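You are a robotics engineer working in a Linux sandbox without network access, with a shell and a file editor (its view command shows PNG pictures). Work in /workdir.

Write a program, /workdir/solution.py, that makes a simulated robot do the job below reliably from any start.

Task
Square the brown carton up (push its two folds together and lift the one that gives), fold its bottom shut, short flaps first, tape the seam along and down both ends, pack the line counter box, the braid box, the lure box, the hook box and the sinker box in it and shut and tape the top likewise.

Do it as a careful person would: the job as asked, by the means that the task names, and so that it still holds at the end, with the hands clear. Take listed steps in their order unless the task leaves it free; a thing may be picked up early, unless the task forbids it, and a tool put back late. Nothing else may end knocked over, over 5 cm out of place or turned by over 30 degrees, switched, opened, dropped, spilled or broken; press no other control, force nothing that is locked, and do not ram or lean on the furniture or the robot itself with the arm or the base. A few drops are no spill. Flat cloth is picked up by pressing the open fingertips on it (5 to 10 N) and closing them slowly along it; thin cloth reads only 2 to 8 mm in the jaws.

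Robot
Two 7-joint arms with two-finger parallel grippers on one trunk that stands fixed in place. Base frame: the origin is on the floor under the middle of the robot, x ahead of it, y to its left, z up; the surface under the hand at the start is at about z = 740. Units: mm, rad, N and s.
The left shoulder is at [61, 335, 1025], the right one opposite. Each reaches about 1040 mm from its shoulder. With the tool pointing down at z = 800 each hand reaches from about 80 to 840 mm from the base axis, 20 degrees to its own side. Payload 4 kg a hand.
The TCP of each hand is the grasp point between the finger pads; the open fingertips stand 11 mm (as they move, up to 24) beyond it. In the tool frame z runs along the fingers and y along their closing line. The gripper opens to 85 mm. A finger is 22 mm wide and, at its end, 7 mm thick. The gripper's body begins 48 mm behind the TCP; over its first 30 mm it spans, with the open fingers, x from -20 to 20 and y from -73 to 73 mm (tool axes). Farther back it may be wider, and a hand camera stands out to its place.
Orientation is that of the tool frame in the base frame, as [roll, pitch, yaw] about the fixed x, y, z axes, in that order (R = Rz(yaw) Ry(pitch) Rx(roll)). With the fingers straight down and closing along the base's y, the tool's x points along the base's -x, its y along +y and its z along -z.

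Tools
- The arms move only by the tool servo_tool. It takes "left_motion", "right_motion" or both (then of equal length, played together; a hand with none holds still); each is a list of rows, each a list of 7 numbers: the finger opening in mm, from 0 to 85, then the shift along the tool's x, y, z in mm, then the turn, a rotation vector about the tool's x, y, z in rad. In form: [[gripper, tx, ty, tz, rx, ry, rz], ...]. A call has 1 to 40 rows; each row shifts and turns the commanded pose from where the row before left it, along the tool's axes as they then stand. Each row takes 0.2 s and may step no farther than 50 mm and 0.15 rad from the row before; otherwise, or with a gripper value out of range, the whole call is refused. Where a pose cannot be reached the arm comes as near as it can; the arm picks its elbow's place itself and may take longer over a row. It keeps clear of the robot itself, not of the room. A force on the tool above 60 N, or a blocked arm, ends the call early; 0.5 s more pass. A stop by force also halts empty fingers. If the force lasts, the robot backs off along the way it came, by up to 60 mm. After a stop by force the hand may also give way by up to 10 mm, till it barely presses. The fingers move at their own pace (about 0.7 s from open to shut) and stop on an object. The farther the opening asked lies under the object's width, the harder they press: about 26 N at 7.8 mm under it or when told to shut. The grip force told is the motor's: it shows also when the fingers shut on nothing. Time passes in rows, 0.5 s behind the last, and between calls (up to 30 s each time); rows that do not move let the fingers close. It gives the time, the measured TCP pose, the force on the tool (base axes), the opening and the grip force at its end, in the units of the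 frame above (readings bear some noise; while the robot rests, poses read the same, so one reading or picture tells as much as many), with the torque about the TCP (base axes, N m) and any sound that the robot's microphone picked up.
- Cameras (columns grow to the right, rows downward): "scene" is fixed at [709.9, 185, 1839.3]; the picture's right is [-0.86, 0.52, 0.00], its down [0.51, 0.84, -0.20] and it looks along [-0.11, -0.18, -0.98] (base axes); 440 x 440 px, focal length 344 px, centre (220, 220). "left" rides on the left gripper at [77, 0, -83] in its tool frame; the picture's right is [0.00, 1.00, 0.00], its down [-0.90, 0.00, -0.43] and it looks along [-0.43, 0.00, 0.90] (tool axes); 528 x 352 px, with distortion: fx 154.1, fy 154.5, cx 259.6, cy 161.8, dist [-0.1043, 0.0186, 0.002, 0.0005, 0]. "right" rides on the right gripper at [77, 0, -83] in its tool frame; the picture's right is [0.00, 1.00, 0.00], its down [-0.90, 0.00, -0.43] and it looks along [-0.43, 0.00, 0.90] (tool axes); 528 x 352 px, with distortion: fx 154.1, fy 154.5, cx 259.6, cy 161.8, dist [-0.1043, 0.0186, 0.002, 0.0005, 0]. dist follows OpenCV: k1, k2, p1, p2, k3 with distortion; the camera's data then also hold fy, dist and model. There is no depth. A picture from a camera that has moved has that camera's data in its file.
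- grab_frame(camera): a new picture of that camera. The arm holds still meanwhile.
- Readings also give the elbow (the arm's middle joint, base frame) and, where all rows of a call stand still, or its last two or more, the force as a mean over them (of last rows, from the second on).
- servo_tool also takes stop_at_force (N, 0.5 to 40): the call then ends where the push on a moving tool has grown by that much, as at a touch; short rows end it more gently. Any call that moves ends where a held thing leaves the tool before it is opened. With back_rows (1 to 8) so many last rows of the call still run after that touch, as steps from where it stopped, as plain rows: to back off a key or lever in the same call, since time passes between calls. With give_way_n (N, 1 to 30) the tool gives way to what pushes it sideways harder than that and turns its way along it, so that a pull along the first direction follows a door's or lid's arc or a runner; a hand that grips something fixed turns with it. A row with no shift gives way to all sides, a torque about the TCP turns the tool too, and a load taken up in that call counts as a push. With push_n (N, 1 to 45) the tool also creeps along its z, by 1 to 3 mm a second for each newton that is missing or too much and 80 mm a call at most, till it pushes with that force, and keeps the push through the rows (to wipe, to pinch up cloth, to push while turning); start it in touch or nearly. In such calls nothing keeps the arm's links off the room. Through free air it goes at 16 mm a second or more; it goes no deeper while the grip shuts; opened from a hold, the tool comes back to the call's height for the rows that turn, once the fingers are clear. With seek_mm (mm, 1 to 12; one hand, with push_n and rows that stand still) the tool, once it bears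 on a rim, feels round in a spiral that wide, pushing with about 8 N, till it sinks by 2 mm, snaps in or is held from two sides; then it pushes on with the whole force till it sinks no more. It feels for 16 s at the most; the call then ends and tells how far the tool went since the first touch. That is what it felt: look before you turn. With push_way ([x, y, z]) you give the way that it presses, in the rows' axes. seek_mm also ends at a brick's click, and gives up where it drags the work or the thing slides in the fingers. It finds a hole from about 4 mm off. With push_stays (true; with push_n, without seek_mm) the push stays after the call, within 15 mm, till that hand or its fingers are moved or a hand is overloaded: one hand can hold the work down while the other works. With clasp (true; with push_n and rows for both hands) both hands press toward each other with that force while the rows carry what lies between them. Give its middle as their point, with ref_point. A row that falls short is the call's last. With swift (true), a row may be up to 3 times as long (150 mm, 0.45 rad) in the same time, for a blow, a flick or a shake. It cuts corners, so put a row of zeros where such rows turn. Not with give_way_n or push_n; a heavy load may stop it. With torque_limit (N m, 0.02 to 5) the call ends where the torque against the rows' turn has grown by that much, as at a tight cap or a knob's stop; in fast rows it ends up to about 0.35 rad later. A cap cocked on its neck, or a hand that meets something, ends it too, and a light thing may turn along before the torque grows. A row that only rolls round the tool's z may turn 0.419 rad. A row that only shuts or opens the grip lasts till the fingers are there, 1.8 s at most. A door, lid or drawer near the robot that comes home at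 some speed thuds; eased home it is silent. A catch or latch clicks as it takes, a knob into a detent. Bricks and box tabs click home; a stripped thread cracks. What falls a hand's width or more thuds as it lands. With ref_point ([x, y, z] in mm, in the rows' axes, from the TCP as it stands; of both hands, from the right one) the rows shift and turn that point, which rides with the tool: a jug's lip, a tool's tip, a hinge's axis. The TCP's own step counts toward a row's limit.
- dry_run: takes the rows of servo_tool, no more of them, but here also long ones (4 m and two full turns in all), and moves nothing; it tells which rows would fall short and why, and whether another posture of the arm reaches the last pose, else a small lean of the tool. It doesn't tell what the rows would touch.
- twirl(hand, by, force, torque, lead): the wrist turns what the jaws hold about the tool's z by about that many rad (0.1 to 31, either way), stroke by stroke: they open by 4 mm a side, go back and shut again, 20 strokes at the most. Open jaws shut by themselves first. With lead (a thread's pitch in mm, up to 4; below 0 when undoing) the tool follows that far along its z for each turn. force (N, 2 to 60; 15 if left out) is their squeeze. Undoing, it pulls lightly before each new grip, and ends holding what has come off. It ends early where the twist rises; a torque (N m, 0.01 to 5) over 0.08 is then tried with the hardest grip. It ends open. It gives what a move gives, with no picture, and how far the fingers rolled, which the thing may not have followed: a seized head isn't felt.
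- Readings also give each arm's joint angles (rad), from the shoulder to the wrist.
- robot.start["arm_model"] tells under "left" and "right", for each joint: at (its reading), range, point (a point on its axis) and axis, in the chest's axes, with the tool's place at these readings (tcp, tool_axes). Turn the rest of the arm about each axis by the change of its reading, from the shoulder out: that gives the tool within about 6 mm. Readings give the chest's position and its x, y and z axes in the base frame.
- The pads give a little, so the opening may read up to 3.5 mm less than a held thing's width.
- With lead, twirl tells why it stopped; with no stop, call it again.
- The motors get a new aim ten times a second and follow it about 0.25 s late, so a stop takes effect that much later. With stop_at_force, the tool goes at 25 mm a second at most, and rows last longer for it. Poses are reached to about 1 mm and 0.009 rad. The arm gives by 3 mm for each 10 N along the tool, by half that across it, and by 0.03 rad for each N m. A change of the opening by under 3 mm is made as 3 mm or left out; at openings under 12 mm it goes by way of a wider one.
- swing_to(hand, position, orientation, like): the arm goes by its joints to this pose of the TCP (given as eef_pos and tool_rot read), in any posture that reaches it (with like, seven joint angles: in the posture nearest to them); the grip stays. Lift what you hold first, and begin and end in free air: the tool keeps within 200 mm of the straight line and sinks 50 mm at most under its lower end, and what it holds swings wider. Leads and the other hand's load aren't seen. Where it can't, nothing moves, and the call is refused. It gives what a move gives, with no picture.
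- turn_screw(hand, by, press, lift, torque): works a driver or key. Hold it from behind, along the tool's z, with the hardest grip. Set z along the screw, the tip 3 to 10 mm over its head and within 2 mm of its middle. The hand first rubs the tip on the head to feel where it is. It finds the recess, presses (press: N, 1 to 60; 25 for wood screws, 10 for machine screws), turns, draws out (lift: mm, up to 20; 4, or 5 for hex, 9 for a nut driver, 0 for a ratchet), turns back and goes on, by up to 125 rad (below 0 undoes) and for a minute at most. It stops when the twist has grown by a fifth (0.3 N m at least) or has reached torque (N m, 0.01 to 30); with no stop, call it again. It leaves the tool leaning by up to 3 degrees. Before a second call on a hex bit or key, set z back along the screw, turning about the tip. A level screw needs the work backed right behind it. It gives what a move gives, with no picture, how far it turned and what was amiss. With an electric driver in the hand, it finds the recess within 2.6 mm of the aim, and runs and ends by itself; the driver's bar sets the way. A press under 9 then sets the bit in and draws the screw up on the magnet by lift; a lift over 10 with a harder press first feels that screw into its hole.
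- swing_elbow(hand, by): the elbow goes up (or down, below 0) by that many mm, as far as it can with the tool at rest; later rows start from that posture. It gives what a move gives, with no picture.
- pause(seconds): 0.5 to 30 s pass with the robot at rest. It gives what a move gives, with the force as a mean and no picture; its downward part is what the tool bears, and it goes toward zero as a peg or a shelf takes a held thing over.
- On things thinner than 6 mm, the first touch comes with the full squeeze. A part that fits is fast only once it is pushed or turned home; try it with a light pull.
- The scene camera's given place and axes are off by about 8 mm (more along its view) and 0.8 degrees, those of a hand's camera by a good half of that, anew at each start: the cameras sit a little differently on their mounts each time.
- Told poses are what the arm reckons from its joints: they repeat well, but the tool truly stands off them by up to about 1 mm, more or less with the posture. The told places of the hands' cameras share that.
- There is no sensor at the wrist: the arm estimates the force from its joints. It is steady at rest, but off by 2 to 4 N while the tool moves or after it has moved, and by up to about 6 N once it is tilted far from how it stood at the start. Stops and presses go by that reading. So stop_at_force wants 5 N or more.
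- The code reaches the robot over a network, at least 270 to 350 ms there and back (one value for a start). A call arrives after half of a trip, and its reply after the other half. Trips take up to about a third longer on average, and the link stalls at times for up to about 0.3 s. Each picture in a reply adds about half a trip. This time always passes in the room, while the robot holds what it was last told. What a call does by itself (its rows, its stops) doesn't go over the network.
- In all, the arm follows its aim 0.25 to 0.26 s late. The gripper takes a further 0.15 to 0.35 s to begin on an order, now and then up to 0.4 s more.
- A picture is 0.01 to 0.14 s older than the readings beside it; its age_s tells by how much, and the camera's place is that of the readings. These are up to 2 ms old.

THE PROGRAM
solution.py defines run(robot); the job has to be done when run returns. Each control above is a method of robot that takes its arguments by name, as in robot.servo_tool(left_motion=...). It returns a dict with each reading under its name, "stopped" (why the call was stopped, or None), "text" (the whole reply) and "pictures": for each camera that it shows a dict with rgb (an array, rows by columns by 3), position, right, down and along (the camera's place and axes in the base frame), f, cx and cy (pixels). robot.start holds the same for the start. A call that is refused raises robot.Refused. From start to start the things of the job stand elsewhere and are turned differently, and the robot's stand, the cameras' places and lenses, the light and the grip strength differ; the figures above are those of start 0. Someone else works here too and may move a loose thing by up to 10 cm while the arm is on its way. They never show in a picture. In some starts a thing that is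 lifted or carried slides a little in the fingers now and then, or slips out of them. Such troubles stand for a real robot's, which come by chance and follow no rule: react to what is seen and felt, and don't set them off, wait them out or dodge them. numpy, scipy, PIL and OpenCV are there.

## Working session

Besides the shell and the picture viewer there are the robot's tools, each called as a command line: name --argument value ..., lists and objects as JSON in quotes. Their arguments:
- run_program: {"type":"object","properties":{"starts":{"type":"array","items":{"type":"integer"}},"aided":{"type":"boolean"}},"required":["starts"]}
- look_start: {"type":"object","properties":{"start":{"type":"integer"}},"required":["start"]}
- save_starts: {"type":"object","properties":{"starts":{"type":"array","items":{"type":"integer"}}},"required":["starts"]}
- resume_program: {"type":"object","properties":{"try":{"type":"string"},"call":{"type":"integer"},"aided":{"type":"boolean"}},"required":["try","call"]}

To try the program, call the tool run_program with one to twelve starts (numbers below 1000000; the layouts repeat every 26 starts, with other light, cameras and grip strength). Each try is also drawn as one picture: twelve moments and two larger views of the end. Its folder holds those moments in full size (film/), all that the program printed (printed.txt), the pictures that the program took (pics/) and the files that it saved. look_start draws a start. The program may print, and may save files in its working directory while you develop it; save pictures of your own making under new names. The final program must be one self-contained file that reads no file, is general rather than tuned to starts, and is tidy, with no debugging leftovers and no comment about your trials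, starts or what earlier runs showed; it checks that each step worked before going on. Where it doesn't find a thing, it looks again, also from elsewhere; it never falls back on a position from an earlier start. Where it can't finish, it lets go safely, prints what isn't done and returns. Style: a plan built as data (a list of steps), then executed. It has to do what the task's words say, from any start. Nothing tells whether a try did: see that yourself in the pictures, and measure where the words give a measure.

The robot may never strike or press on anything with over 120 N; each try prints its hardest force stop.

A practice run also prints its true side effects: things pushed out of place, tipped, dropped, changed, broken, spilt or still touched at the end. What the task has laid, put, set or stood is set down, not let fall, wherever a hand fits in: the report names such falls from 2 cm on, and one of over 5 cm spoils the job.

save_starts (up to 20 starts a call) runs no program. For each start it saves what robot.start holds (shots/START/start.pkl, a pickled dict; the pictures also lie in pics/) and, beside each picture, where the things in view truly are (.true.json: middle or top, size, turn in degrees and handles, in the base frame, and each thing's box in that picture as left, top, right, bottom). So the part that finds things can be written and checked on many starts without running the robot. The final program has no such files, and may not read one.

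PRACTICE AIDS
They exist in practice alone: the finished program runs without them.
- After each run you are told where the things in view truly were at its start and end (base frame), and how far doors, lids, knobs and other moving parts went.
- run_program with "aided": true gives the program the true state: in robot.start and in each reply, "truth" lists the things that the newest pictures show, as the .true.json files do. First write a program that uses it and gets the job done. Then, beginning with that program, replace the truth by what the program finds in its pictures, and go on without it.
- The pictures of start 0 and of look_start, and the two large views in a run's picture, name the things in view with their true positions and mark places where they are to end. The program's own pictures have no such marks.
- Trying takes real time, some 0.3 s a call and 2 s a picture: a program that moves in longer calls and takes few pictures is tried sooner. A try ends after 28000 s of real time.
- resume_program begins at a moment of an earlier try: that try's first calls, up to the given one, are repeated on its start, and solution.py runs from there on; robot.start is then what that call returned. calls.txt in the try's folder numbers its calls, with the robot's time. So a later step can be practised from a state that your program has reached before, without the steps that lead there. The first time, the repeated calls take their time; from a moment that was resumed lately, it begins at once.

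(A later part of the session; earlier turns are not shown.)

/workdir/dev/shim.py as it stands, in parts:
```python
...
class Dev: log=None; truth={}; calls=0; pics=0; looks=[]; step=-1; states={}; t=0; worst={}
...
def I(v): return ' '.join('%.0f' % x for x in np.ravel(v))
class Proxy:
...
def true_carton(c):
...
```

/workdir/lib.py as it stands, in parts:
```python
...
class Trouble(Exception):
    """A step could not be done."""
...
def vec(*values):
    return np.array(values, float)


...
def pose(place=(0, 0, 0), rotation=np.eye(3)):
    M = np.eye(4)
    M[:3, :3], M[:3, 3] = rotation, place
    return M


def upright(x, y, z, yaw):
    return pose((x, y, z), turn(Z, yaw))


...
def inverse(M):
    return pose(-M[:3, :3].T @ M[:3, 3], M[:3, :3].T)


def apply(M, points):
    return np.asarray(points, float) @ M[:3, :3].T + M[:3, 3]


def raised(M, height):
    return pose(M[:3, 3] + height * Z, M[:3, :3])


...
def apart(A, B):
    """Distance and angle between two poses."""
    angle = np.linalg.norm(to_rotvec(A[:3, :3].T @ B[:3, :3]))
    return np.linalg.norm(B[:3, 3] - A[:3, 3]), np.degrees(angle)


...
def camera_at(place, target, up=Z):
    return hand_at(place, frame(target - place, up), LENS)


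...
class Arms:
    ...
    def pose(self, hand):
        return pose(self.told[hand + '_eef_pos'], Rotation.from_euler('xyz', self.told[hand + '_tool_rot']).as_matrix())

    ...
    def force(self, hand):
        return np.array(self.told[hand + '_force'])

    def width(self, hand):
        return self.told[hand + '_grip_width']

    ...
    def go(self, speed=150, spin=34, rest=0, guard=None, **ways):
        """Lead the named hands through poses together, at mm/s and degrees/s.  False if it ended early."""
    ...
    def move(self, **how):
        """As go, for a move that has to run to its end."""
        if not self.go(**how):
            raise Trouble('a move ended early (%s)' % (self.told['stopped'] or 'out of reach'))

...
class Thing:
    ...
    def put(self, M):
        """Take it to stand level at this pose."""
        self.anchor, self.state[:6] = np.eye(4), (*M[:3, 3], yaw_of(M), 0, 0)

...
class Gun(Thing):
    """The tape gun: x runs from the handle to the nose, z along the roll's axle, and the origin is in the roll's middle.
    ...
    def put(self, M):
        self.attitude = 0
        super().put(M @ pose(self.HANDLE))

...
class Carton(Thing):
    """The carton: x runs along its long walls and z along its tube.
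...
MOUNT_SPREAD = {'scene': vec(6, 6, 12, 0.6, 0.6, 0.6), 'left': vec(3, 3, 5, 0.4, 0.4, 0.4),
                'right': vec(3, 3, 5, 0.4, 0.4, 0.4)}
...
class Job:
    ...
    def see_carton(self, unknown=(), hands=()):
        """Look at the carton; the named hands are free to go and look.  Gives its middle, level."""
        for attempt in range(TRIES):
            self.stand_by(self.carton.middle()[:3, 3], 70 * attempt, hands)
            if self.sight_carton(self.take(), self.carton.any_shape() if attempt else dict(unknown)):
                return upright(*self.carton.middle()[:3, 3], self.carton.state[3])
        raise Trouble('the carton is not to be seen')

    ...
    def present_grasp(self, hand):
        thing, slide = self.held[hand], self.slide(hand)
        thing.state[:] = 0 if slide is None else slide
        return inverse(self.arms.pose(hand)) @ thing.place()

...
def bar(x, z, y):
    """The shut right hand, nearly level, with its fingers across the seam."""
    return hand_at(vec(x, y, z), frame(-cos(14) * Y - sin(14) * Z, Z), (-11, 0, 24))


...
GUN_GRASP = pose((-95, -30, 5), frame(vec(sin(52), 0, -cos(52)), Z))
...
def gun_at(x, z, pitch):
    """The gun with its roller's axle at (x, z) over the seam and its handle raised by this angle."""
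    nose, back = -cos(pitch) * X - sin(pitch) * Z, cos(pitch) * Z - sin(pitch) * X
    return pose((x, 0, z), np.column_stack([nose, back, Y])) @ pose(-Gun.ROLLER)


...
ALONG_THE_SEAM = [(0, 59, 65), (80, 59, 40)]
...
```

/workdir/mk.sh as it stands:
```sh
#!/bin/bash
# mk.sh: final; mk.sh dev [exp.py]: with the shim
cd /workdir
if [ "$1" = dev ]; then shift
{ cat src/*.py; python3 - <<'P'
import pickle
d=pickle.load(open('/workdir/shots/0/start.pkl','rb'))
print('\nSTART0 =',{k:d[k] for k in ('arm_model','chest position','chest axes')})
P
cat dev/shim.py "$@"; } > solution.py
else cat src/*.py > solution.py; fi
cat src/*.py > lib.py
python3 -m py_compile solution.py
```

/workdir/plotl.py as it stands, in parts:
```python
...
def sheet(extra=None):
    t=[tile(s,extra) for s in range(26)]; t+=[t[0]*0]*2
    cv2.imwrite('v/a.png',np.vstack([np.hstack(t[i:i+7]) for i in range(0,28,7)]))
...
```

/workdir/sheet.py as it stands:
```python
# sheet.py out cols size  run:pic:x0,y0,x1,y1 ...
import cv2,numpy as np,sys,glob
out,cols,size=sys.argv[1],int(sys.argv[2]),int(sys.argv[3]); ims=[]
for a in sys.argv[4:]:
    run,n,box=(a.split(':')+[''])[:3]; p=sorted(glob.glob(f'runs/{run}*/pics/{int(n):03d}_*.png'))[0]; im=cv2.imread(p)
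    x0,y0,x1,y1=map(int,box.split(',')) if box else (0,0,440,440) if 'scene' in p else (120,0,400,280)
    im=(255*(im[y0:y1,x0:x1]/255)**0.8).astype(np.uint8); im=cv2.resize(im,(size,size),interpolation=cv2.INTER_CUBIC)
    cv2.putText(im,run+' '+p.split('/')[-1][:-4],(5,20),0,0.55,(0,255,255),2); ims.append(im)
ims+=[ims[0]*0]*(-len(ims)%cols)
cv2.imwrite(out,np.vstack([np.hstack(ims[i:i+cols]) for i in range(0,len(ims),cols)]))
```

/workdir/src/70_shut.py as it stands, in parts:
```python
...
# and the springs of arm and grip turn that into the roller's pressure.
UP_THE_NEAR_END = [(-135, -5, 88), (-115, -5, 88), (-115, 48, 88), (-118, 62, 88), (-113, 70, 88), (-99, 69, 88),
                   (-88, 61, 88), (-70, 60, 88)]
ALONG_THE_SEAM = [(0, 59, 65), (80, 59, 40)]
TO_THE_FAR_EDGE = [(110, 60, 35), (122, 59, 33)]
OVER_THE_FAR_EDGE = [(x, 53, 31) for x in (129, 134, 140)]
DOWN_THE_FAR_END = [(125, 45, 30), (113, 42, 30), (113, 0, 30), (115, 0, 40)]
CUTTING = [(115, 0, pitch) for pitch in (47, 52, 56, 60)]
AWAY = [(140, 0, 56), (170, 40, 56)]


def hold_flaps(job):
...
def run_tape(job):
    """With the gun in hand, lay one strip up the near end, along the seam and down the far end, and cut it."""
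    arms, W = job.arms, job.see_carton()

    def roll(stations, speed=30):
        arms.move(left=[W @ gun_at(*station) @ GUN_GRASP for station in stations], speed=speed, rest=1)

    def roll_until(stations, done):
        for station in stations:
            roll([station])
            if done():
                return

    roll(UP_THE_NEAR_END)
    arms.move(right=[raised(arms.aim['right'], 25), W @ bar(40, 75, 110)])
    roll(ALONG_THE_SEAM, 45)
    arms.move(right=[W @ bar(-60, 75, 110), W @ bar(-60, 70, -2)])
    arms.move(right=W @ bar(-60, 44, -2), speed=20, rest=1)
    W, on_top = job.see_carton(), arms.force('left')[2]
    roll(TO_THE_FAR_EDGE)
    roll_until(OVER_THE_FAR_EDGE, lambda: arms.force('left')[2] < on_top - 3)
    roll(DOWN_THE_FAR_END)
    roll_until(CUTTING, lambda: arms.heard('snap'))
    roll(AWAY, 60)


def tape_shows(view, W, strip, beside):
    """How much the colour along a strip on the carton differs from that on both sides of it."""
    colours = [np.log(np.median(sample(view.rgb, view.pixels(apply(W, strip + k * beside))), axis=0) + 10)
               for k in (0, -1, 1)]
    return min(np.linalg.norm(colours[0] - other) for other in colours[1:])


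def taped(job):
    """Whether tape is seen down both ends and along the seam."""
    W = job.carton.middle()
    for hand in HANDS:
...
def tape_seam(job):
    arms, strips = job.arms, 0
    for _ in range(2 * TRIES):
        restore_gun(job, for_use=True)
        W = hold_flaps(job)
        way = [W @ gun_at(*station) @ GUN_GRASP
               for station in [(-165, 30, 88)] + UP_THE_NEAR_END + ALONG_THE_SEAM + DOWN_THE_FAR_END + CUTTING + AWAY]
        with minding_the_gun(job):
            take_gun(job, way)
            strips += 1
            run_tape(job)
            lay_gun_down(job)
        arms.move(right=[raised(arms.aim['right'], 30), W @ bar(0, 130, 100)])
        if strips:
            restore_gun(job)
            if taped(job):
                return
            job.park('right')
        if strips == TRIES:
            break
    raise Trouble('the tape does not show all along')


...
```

View /workdir/v.png

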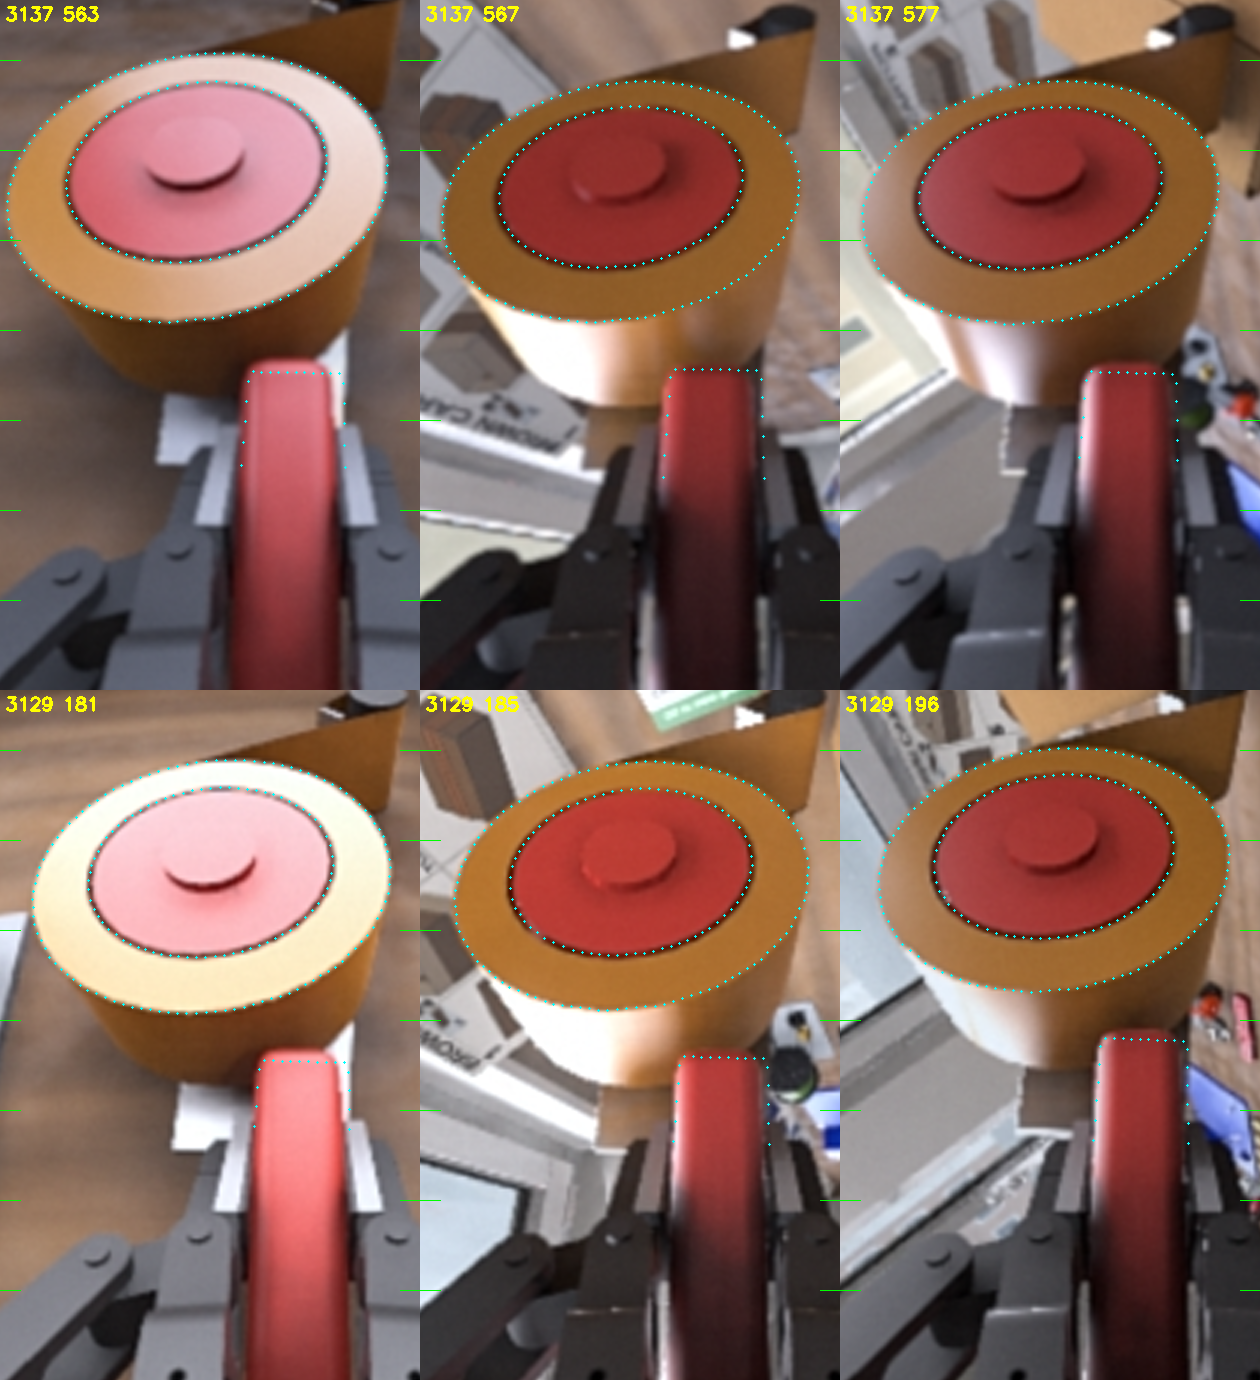

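```bash
cd /workdir
cat > dev/climb.py <<'E'
def run(robot):
    global STATE
    STATE=1; Dev.log=open('log.txt','w'); job=Job(Proxy(robot)); Dev.job=job; arms=job.arms; r=job.robot
    for c in MOUNT_SPREAD: r.grab_frame(camera=c)
    c=Carton(); c.lying=False; c.put(upright(600,100,792,92)); s,tilt=true_carton(c); W0=upright(*s[:4]); W=W0@pose(ERR)
    arms.opening.update(left=0,right=0); free=arms.force('left')
    def show(tag):
        G=inverse(W0)@arms.pose('left')@inverse(GUN_GRASP); T=r.grab_frame(camera='scene').get('truth',[]); t=[x for x in T if 'gun' in x['name']]
        print(tag,'hand',I(apply(G,Gun.ROLLER)),'foot',t and t[0]['foot_top_z'][0]-866,'F',I((arms.force('left')-free)@W[:3,:3]),'g',arms.width('left'),'flaps',[x['now'] for x in T if 'front bottom' in x['name']],*re.findall('heard:(.*)',arms.told['text']))
    def roll(st,speed=30): arms.move(left=[W@gun_at(*x)@GUN_GRASP for x in st],speed=speed,rest=1); show(st[-1][:2])
    show('start')
    for st in WAY: roll(st)
    arms.move(right=[raised(arms.aim['right'], 25), W @ bar(40, 75, 110)]); roll(ALONG_THE_SEAM,45)
    arms.go(right=[W@bar(-60,110,110),W@camera_at(vec(-200,90,130),vec(-110,0,50))]); r.grab_frame(camera='right')
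    arms.go(right=[W@camera_at(vec(-215,30,140),vec(-110,0,75))]); r.grab_frame(camera='right')
ERR=(0,0,-2)
WAY=[[(-135,-5,88),(-115,-5,88),(-115,48,88)],[(-118,62,88)],[(-116,76,88)],[(-102,76,88)],[(-90,62,88)],[(-70,60,88)]]
E
./mk.sh dev dev/climb.py
```

```text
(no output)
```

resume_program --try "086_start3129" --call 163 --aided true

```text
start 3129: the program ran to its end; ended at 475 s after 23 calls; force stops 0; side effects: pc gun is still touched; picture: runs/090_start3129/film.png
truly, at the start (base frame, mm): line counter box middle [534.0, -229.0, 760.0], turned 41.0 degrees; brown carton inside top [577.0, 243.0, 818.0], turned -141.0 degrees; braid box middle [651.0, -24.0, 758.0], turned 134.0 degrees; lure box middle [387.0, -92.0, 754.0], turned -119.0 degrees; hook box middle [347.0, -26.0, 752.0], turned 43.0 degrees; sinker box middle [445.0, -155.0, 754.0], turned 170.0 degrees; brown carton back bottom flap middle [433.0, 183.0, 751.0], turned to 0.0 degrees (shut 90.0, open 0.0); brown carton front bottom flap middle [549.0, 277.0, 742.0], turned to 0.0 degrees (shut 90.0, open 0.0); brown carton left bottom flap middle [579.0, 296.0, 748.0], turned to 0.0 degrees (shut 90.0, open 0.0); brown carton back wall middle [489.0, 114.0, 751.0], turned to 178.0 degrees (shut 90.0, open 0.0); brown carton left wall middle [632.0, 230.0, 748.0], turned to 2.0 degrees (shut 90.0, open 0.0); brown carton right wall middle [461.0, 92.0, 744.0], turned to 2.0 degrees (shut 90.0, open 0.0); brown carton back top flap middle [545.0, 45.0, 751.0], turned to 0.0 degrees (shut 90.0, open 0.0); brown carton front top flap middle [661.0, 139.0, 742.0], turned to 0.0 degrees (shut 90.0, open 0.0); brown carton left top flap middle [686.0,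 164.0, 748.0], turned to 0.0 degrees (shut 90.0, open 0.0); carton leaflet middle [861.0, -202.0, 825.0], turned -139.0 degrees
truly, at the end (base frame, mm): brown carton middle [483.0, 150.0, 866.0], turned -68.0 degrees; line counter box middle [534.0, -229.0, 760.0], turned 41.0 degrees; brown carton inside top [555.0, 179.0, 911.0], turned -68.0 degrees; braid box middle [651.0, -24.0, 758.0], turned 134.0 degrees; lure box middle [387.0, -92.0, 754.0], turned -119.0 degrees; hook box middle [347.0, -26.0, 752.0], turned 43.0 degrees; sinker box middle [445.0, -155.0, 754.0], turned 170.0 degrees; brown carton right wall middle [597.0, 72.0, 866.0], turned to 87.4 degrees (shut 90.0, open 0.0); red tape gun middle [499.0, 318.0, 1056.0], turned -69.0 degrees; brown carton right bottom flap middle [585.0, 108.0, 913.0], turned to 90.0 degrees (shut 90.0, open 0.0); brown carton right top flap middle [597.0, 72.0, 782.0], turned to -0.0 degrees (shut 90.0, open 0.0); brown carton front bottom flap middle [519.0, 165.0, 917.0], turned to 90.3 degrees (shut 90.0, open 0.0); brown carton back bottom flap middle [593.0, 187.0, 917.0], turned to 90.3 degrees (shut 90.0, open 0.0); brown carton back wall middle [628.0, 201.0, 866.0], turned to 92.6 degrees (shut 90.0, open 0.0); brown carton left bottom flap middle [527.0, 244.0, 913.0], turned to 90.0 degrees (shut 90.0, open 0.0); brown carton front top flap middle [484.0, 151.0, 778.0], turned to 1.7 degrees (shut 90.0, open 0.0)
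truly, parts that move: brown carton back bottom flap turns from 90 (shut) to 0 (open) degrees: 0 at the start, -2.2 to 90.3 on the way, 90.3 at the end; brown carton front bottom flap turns from 90 (shut) to 0 (open) degrees: 0 at the start, 0 to 90.3 on the way, 90.3 at the end; brown carton left bottom flap turns from 90 (shut) to 0 (open) degrees: 0 at the start, 0 to 131.7 on the way, 90 at the end; brown carton back wall turns from 90 (shut) to 0 (open) degrees: 178 at the start, 45 to 178 on the way, 92.6 at the end; brown carton left wall turns from 90 (shut) to 0 (open) degrees: 2 at the start, 2 to 135 on the way, 87.4 at the end; brown carton right wall turns from 90 (shut) to 0 (open) degrees: 2 at the start, 2 to 135 on the way, 87.4 at the end; brown carton back top flap turns from 90 (shut) to 0 (open) degrees: 0 at the start, 0 to 4.3 on the way, 0.7 at the end; brown carton front top flap turns from 90 (shut) to 0 (open) degrees: 0 at the start, -0.4 to 2.9 on the way, 1.7 at the end
start hand -166 -1 31 foot 16.0 F 0 0 0 g 22.0 flaps [84.4]
(-115, 48) hand -126 2 45 foot 30.0 F -4 -1 -2 g 22.0 flaps [84.4]  rip, rip
(-118, 62) hand -121 0 59 foot 44.0 F -2 1 2 g 22.0 flaps [84.4]
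(-116, 76) hand -115 -0 72 foot 58.0 F -0 0 0 g 22.0 flaps [84.4]
(-102, 76) hand -101 -0 74 foot 59.0 F -1 -0 2 g 22.0 flaps [84.8]
(-90, 62) hand -92 0 67 foot 52.0 F -4 -1 12 g 22.0 flaps [90.3]  rip
(-70, 60) hand -71 0 67 foot 52.0 F -3 -1 16 g 22.0 flaps [90.3]  rip
(80, 59) hand 74 -1 67 foot 47.0 F -0 1 12 g 22.0 flaps [90.3]  rip, rip, rip, rip, rip
```

```bash
cd /workdir && ls runs/090_start3129/pics | grep right.png; n=($(ls runs/090_start3129/pics | grep right.png | tail -2 | cut -c1-3)); python sheet.py v/x.png 2 640 090:${n[0]}:110,0,410,300 090:${n[1]}:110,0,410,300
```

```text
195_right.png
198_right.png
216_right.png
218_right.png
```

View /workdir/v/x.png

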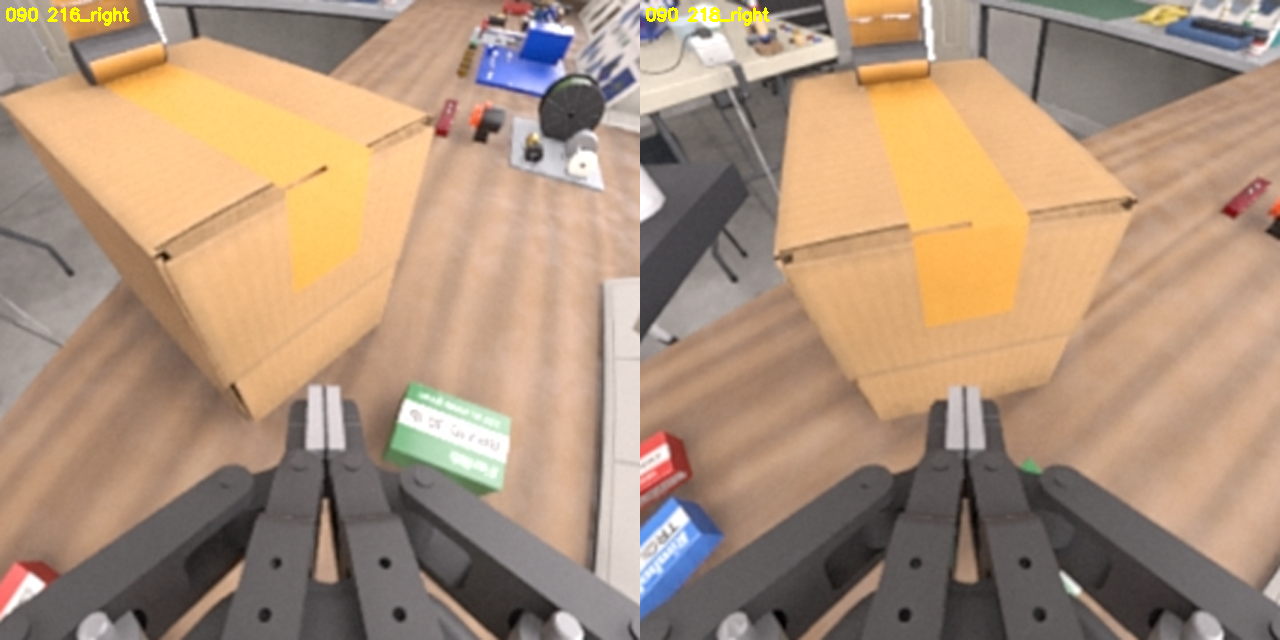

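```bash
cd /workdir && python - <<'E'
p='src/70_shut.py'; s=open(p).read()
a=s.index("UP_THE_NEAR_END = "); b=s.index("ALONG_THE_SEAM = ")
s=s[:a]+'''UP_THE_NEAR_END = [(-135, -6, 88), (-115, -6, 88), (-115, 48, 88)]
OVER_THE_NEAR_EDGE = [(-118, 62, 88), (-116, 74, 88), (-102, 74, 88)]
ONTO_THE_FLAPS = [(-90, 62, 88), (-70, 59, 88)]
'''+s[b:]
a=s.index("    arms, W = job.arms, job.see_carton()\n\n    def roll("); b=s.index("    roll(DOWN_THE_FAR_END)")
s=s[:a]+'''    arms, W = job.arms, job.see_carton()
    hold, unloaded = inverse(job.present_grasp('left')), arms.force('left')

    def push(axis):
        return (arms.force('left') - unloaded) @ W[:3, :3] @ axis

    def roll(stations, speed=30):
        arms.move(left=[W @ gun_at(*station) @ hold for station in stations], speed=speed, rest=1)

    def roll_until(stations, done):
        for station in stations:
            roll([station])
            if done():
                return

    roll(UP_THE_NEAR_END)
    for lift in (0, 6, 12):      # one flap stands up a little under the sloping fingers, and its end may stop the roller
        roll([(x, z + lift, pitch) for x, z, pitch in OVER_THE_NEAR_EDGE] + ONTO_THE_FLAPS)
        if push(-X) < max(8, push(Z) / 2):
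            break
    else:
        raise Trouble('the roller does not get onto the flaps')
    hold = pose(np.clip((ROLLER_PRESS - push(Z)) / ROLLER_SPRING, -6, 6) * X) @ hold
    roll(ONTO_THE_FLAPS[-1:])
    arms.move(right=[raised(arms.aim['right'], 25), W @ bar(40, 75, 110)])
    roll(ALONG_THE_SEAM, 45)
    arms.move(right=[W @ bar(-60, 75, 110), W @ bar(-60, 70, -2)])
    arms.move(right=W @ bar(-60, 44, -2), speed=20, rest=1)
    before, W, on_top = W, job.see_carton(), push(Z)
    if max(apart(before, W)) > 25:
        raise Trouble('the carton has shifted under the tape gun')
    roll(TO_THE_FAR_EDGE)
    roll_until(OVER_THE_FAR_EDGE, lambda: push(Z) < on_top - 3)
'''+s[b:]
s=s.replace("AWAY = [(140, 0, 56), (170, 40, 56)]\n","AWAY = [(140, 0, 56), (170, 40, 56)]\nROLLER_PRESS, ROLLER_SPRING = 11, 2      # N, and N per mm along the gun\n")
s=s.replace("""        way = [W @ gun_at(*station) @ GUN_GRASP
               for station in [(-165, 30, 88)] + UP_THE_NEAR_END + ALONG_THE_SEAM + DOWN_THE_FAR_END + CUTTING + AWAY]""",
"""        way = [W @ gun_at(*station) @ GUN_GRASP for station in [(-165, 30, 88)] + UP_THE_NEAR_END + OVER_THE_NEAR_EDGE
               + ONTO_THE_FLAPS + ALONG_THE_SEAM + DOWN_THE_FAR_END + CUTTING + AWAY]""")
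open(p,'w').write(s)
E
cat > dev/climb2.py <<'E'
def run(robot):
    global STATE
    STATE=1; Dev.log=open('log.txt','w'); job=Job(Proxy(robot)); Dev.job=job; arms=job.arms; r=job.robot
    def see(*a):
        Dev.truth={}
        for c in MOUNT_SPREAD: r.grab_frame(camera=c)
        c=Carton(); c.lying=False; c.put(upright(600,100,792,92)); s,tilt=true_carton(c); print(s[[0,1,3,8,10]]); return upright(*s[:4])@pose(ERR)
    job.see_carton=see; job.present_grasp=lambda h: inverse(pose(LONGER*X)@GUN_GRASP)
    arms.opening.update(left=0,right=0); print(arms.force('left'))
    run_tape(job); W=see()
    arms.go(right=[raised(arms.aim['right'],30),W@bar(-60,110,110),W@camera_at(vec(-200,90,130),vec(-110,0,50))]); r.grab_frame(camera='right')
    arms.go(left=W@gun_at(250,110,45)@GUN_GRASP); r.grab_frame(camera='left')
ERR=(2,0,0); LONGER=7
E
./mk.sh dev dev/climb2.py
```

```text
(no output)
```

resume_program --try "086_start3129" --call 163 --aided true

```text
start 3129: the program ran to its end; ended at 492 s after 25 calls; force stops 0; side effects: pc gun is still touched; picture: runs/091_start3129/film.png
truly, at the start (base frame, mm): line counter box middle [534.0, -229.0, 760.0], turned 41.0 degrees; brown carton inside top [577.0, 243.0, 818.0], turned -141.0 degrees; braid box middle [651.0, -24.0, 758.0], turned 134.0 degrees; lure box middle [387.0, -92.0, 754.0], turned -119.0 degrees; hook box middle [347.0, -26.0, 752.0], turned 43.0 degrees; sinker box middle [445.0, -155.0, 754.0], turned 170.0 degrees; brown carton back bottom flap middle [433.0, 183.0, 751.0], turned to 0.0 degrees (shut 90.0, open 0.0); brown carton front bottom flap middle [549.0, 277.0, 742.0], turned to 0.0 degrees (shut 90.0, open 0.0); brown carton left bottom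 flap middle [579.0, 296.0, 748.0], turned to 0.0 degrees (shut 90.0, open 0.0); brown carton back wall middle [489.0, 114.0, 751.0], turned to 178.0 degrees (shut 90.0, open 0.0); brown carton left wall middle [632.0, 230.0, 748.0], turned to 2.0 degrees (shut 90.0, open 0.0); brown carton right wall middle [461.0, 92.0, 744.0], turned to 2.0 degrees (shut 90.0, open 0.0); brown carton back top flap middle [545.0, 45.0, 751.0], turned to 0.0 degrees (shut 90.0, open 0.0); brown carton front top flap middle [661.0, 139.0, 742.0], turned to 0.0 degrees (shut 90.0, open 0.0); brown carton left top flap middle [686.0, 164.0, 748.0], turned to 0.0 degrees (shut 90.0, open 0.0); carton leaflet middle [861.0, -202.0, 825.0], turned -139.0 degrees
truly, at the end (base frame, mm): brown carton middle [483.0, 148.0, 866.0], turned -67.0 degrees; line counter box middle [534.0, -229.0, 760.0], turned 41.0 degrees; brown carton inside top [554.0, 178.0, 911.0], turned -67.0 degrees; braid box middle [651.0, -24.0, 758.0], turned 134.0 degrees; lure box middle [387.0, -92.0, 754.0], turned -119.0 degrees; hook box middle [347.0, -26.0, 752.0], turned 43.0 degrees; red tape gun middle [435.0, 467.0, 1109.0], turned -69.0 degrees; brown carton right wall middle [598.0, 71.0, 866.0], turned to 87.4 degrees (shut 90.0, open 0.0); brown carton right bottom flap middle [585.0, 107.0, 913.0], turned to 90.0 degrees (shut 90.0, open 0.0); brown carton right top flap middle [598.0, 71.0, 782.0], turned to -0.0 degrees (shut 90.0, open 0.0); brown carton front bottom flap middle [519.0, 163.0, 917.0], turned to 90.3 degrees (shut 90.0, open 0.0); brown carton back bottom flap middle [592.0, 186.0, 917.0], turned to 90.3 degrees (shut 90.0, open 0.0); brown carton front top flap middle [484.0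, 148.0, 778.0], turned to 0.3 degrees (shut 90.0, open 0.0); brown carton back wall middle [628.0, 201.0, 866.0], turned to 92.6 degrees (shut 90.0, open 0.0); brown carton back top flap middle [627.0, 201.0, 778.0], turned to 1.6 degrees (shut 90.0, open 0.0); brown carton left bottom flap middle [526.0, 242.0, 913.0], turned to 90.0 degrees (shut 90.0, open 0.0)
truly, parts that move: brown carton back bottom flap turns from 90 (shut) to 0 (open) degrees: 0 at the start, 0 to 90.3 on the way, 90.3 at the end; brown carton front bottom flap turns from 90 (shut) to 0 (open) degrees: 0 at the start, 0 to 90.3 on the way, 90.3 at the end; brown carton left bottom flap turns from 90 (shut) to 0 (open) degrees: 0 at the start, 0 to 90 on the way, 90 at the end; brown carton back wall turns from 90 (shut) to 0 (open) degrees: 178 at the start, 92.5 to 178 on the way, 92.6 at the end; brown carton left wall turns from 90 (shut) to 0 (open) degrees: 2 at the start, 2 to 87.5 on the way, 87.4 at the end; brown carton right wall turns from 90 (shut) to 0 (open) degrees: 2 at the start, 2 to 87.5 on the way, 87.4 at the end; brown carton back top flap turns from 90 (shut) to 0 (open) degrees: 0 at the start, 0 to 1.6 on the way, 1.6 at the end; brown carton front top flap turns from 90 (shut) to 0 (open) degrees: 0 at the start, -1.1 to 2.6 on the way, 0.3 at the end
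[ 0.4 -0.8 -2.5]
[ 556.5  173.3  111.7   84.4   90.3]
[ 558.3  177.2  111.7   90.3   90.3]
[ 558.9  175.5  112.8   90.3   90.3]
```

```bash
cd /workdir && sed 's/ servo run_tape//; s/ q\[[^]]*\]//g' runs/091_start3129/log.txt | cut -c1-120; sed -i 's/^ERR=.*/ERR=(-3,0,0); LONGER=-7/' dev/climb2.py; ./mk.sh dev dev/climb2.py
```

```text
4 445s L 602 41 1109 F 3 -7 -4 g22.0   heard: rip, rip
5 450s L 584 86 1134 F 1 -5 19 g22.0   heard: rip
6 451s L 584 86 1134 F 1 -4 12 g22.0   heard: rip
7 453s R 418 164 951 F 3 2 1 g0.0  
8 461s L 472 370 1080 F 1 -2 8 g22.0   heard: rip, rip, rip, rip
9 464s R 559 112 945 F 3 2 0 g0.0  
10 466s R 560 113 934 F 1 1 19 g0.0  
14 471s L 451 430 1058 F -0 0 1 g22.0   heard: rip
15 474s servo roll_until L 448 440 1047 F 1 -2 -1 g22.0  
16 478s L 461 409 1016 F -2 6 -3 g22.4   heard: rip, rip
17 480s servo roll_until L 468 391 1031 F -2 6 -2 g22.4   heard: snap
18 483s L 458 414 1088 F 0 -2 -2 g22.0  
22 489s servo run R 561 -15 881 F 2 2 -1 g0.0  
24 492s servo run L 410 516 1140 F -0 -1 -1 g22.0  
```

resume_program --try "086_start3129" --call 163 --aided true

```text
start 3129: the program ran to its end; ended at 490 s after 25 calls; force stops 0; side effects: pc gun is still touched; picture: runs/092_start3129/film.png
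truly, at the start (base frame, mm): line counter box middle [534.0, -229.0, 760.0], turned 41.0 degrees; brown carton inside top [577.0, 243.0, 818.0], turned -141.0 degrees; braid box middle [651.0, -24.0, 758.0], turned 134.0 degrees; lure box middle [387.0, -92.0, 754.0], turned -119.0 degrees; hook box middle [347.0, -26.0, 752.0], turned 43.0 degrees; sinker box middle [445.0, -155.0, 754.0], turned 170.0 degrees; brown carton back bottom flap middle [433.0, 183.0, 751.0], turned to 0.0 degrees (shut 90.0, open 0.0); brown carton front bottom flap middle [549.0, 277.0, 742.0], turned to 0.0 degrees (shut 90.0, open 0.0); brown carton left bottom flap middle [579.0, 296.0, 748.0], turned to 0.0 degrees (shut 90.0, open 0.0); brown carton back wall middle [489.0, 114.0, 751.0], turned to 178.0 degrees (shut 90.0, open 0.0); brown carton left wall middle [632.0, 230.0, 748.0], turned to 2.0 degrees (shut 90.0, open 0.0); brown carton right wall middle [461.0, 92.0, 744.0], turned to 2.0 degrees (shut 90.0, open 0.0); brown carton back top flap middle [545.0, 45.0, 751.0], turned to 0.0 degrees (shut 90.0, open 0.0); brown carton front top flap middle [661.0, 139.0, 742.0], turned to 0.0 degrees (shut 90.0, open 0.0); brown carton left top flap middle [686.0, 164.0, 748.0], turned to 0.0 degrees (shut 90.0, open 0.0); carton leaflet middle [861.0, -202.0, 825.0], turned -139.0 degrees
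truly, at the end (base frame, mm): brown carton middle [484.0, 146.0, 866.0], turned -67.0 degrees; line counter box middle [534.0, -229.0, 760.0], turned 41.0 degrees; brown carton inside top [555.0, 176.0, 911.0], turned -67.0 degrees; braid box middle [651.0, -24.0, 758.0], turned 134.0 degrees; lure box middle [387.0, -92.0, 754.0], turned -119.0 degrees; hook box middle [347.0, -26.0, 752.0], turned 43.0 degrees; sinker box middle [445.0, -155.0, 754.0], turned 170.0 degrees; red tape gun middle [436.0, 460.0, 1108.0], turned -68.0 degrees; brown carton right wall middle [599.0, 70.0, 866.0], turned to 87.5 degrees (shut 90.0, open 0.0); brown carton right bottom flap middle [586.0, 105.0, 913.0], turned to 90.1 degrees (shut 90.0, open 0.0); brown carton right top flap middle [599.0, 70.0, 782.0], turned to -0.0 degrees (shut 90.0, open 0.0); brown carton front bottom flap middle [519.0, 161.0, 917.0], turned to 90.3 degrees (shut 90.0, open 0.0); brown carton back bottom flap middle [593.0, 185.0, 917.0], turned to 90.3 degrees (shut 90.0, open 0.0); brown carton front top flap middle [484.0, 147.0, 778.0], turned to 0.8 degrees (shut 90.0, open 0.0); brown carton back wall middle [628.0, 199.0, 866.0], turned to 92.5 degrees (shut 90.0, open 0.0); brown carton back top flap middle [627.0, 199.0, 778.0], turned to 1.5 degrees (shut 90.0, open 0.0)
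truly, parts that move: brown carton back bottom flap turns from 90 (shut) to 0 (open) degrees: 0 at the start, 0 to 90.3 on the way, 90.3 at the end; brown carton front bottom flap turns from 90 (shut) to 0 (open) degrees: 0 at the start, 0 to 90.3 on the way, 90.3 at the end; brown carton left bottom flap turns from 90 (shut) to 0 (open) degrees: 0 at the start, 0 to 90 on the way, 90 at the end; brown carton back wall turns from 90 (shut) to 0 (open) degrees: 178 at the start, 92.5 to 178 on the way, 92.5 at the end; brown carton left wall turns from 90 (shut) to 0 (open) degrees: 2 at the start, 2 to 87.5 on the way, 87.5 at the end; brown carton right wall turns from 90 (shut) to 0 (open) degrees: 2 at the start, 2 to 87.5 on the way, 87.5 at the end; brown carton back top flap turns from 90 (shut) to 0 (open) degrees: 0 at the start, 0 to 1.5 on the way, 1.5 at the end; brown carton front top flap turns from 90 (shut) to 0 (open) degrees: 0 at the start, -0.6 to 2.6 on the way, 0.8 at the end
[ 0.4 -0.8 -2.5]
[ 556.5  173.3  111.7   84.4   90.3]
[ 559.4  175.2  111.8   90.3   90.3]
[ 558.9  173.2  113.1   90.3   90.3]
```

```bash
cd /workdir && sed 's/ servo run_tape//; s/ q\[[^]]*\]//g' runs/092_start3129/log.txt | cut -c1-120; a=""; for r in 091 092; do for h in right left; do n=$(ls runs/${r}_start3129/pics | grep $h.png | tail -1 | cut -c1-3); a="$a $r:$n:110,0,410,300"; done; done; python sheet.py v/x.png 4 380 $a
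```

```text
4 445s L 604 39 1125 F 1 -5 -2 g22.0   heard: rip, rip
5 449s L 587 82 1134 F 1 -2 2 g22.0   heard: rip
6 450s L 587 82 1134 F 2 -2 7 g22.0  
7 452s R 419 159 951 F 2 2 2 g0.0  
8 461s L 473 370 1081 F 1 0 7 g22.0   heard: rip, rip, rip, rip, rip, rip
9 463s R 561 108 945 F 2 4 0 g0.0  
10 466s R 563 108 934 F 2 1 19 g0.0  
14 471s L 453 427 1061 F -0 -1 0 g22.0   heard: rip
15 472s servo roll_until L 449 438 1050 F 2 -1 0 g22.0  
16 477s L 462 406 1019 F -3 6 -2 g22.4   heard: rip, rip
17 479s servo roll_until L 469 388 1034 F -4 5 1 g22.4   heard: snap
18 481s L 459 411 1092 F 0 -1 -2 g22.0  
22 487s servo run R 564 -22 881 F 2 1 0 g0.0  
24 489s servo run L 410 509 1138 F -1 0 -2 g22.0  
```

View /workdir/v/x.png

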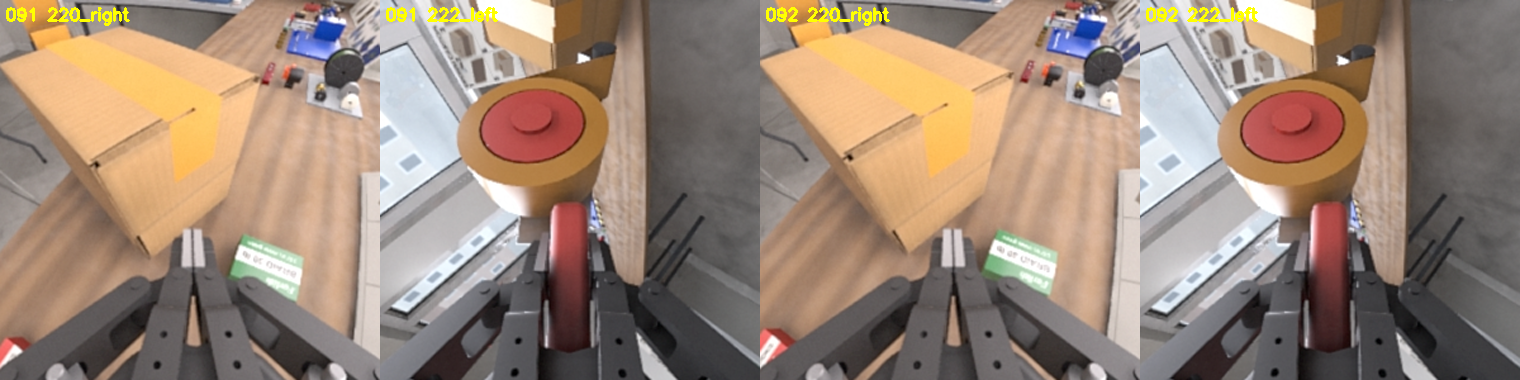

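```bash
cd /workdir && cp -r src bak/src_0103i && ./mk.sh dev
```

```text
(no output)
```

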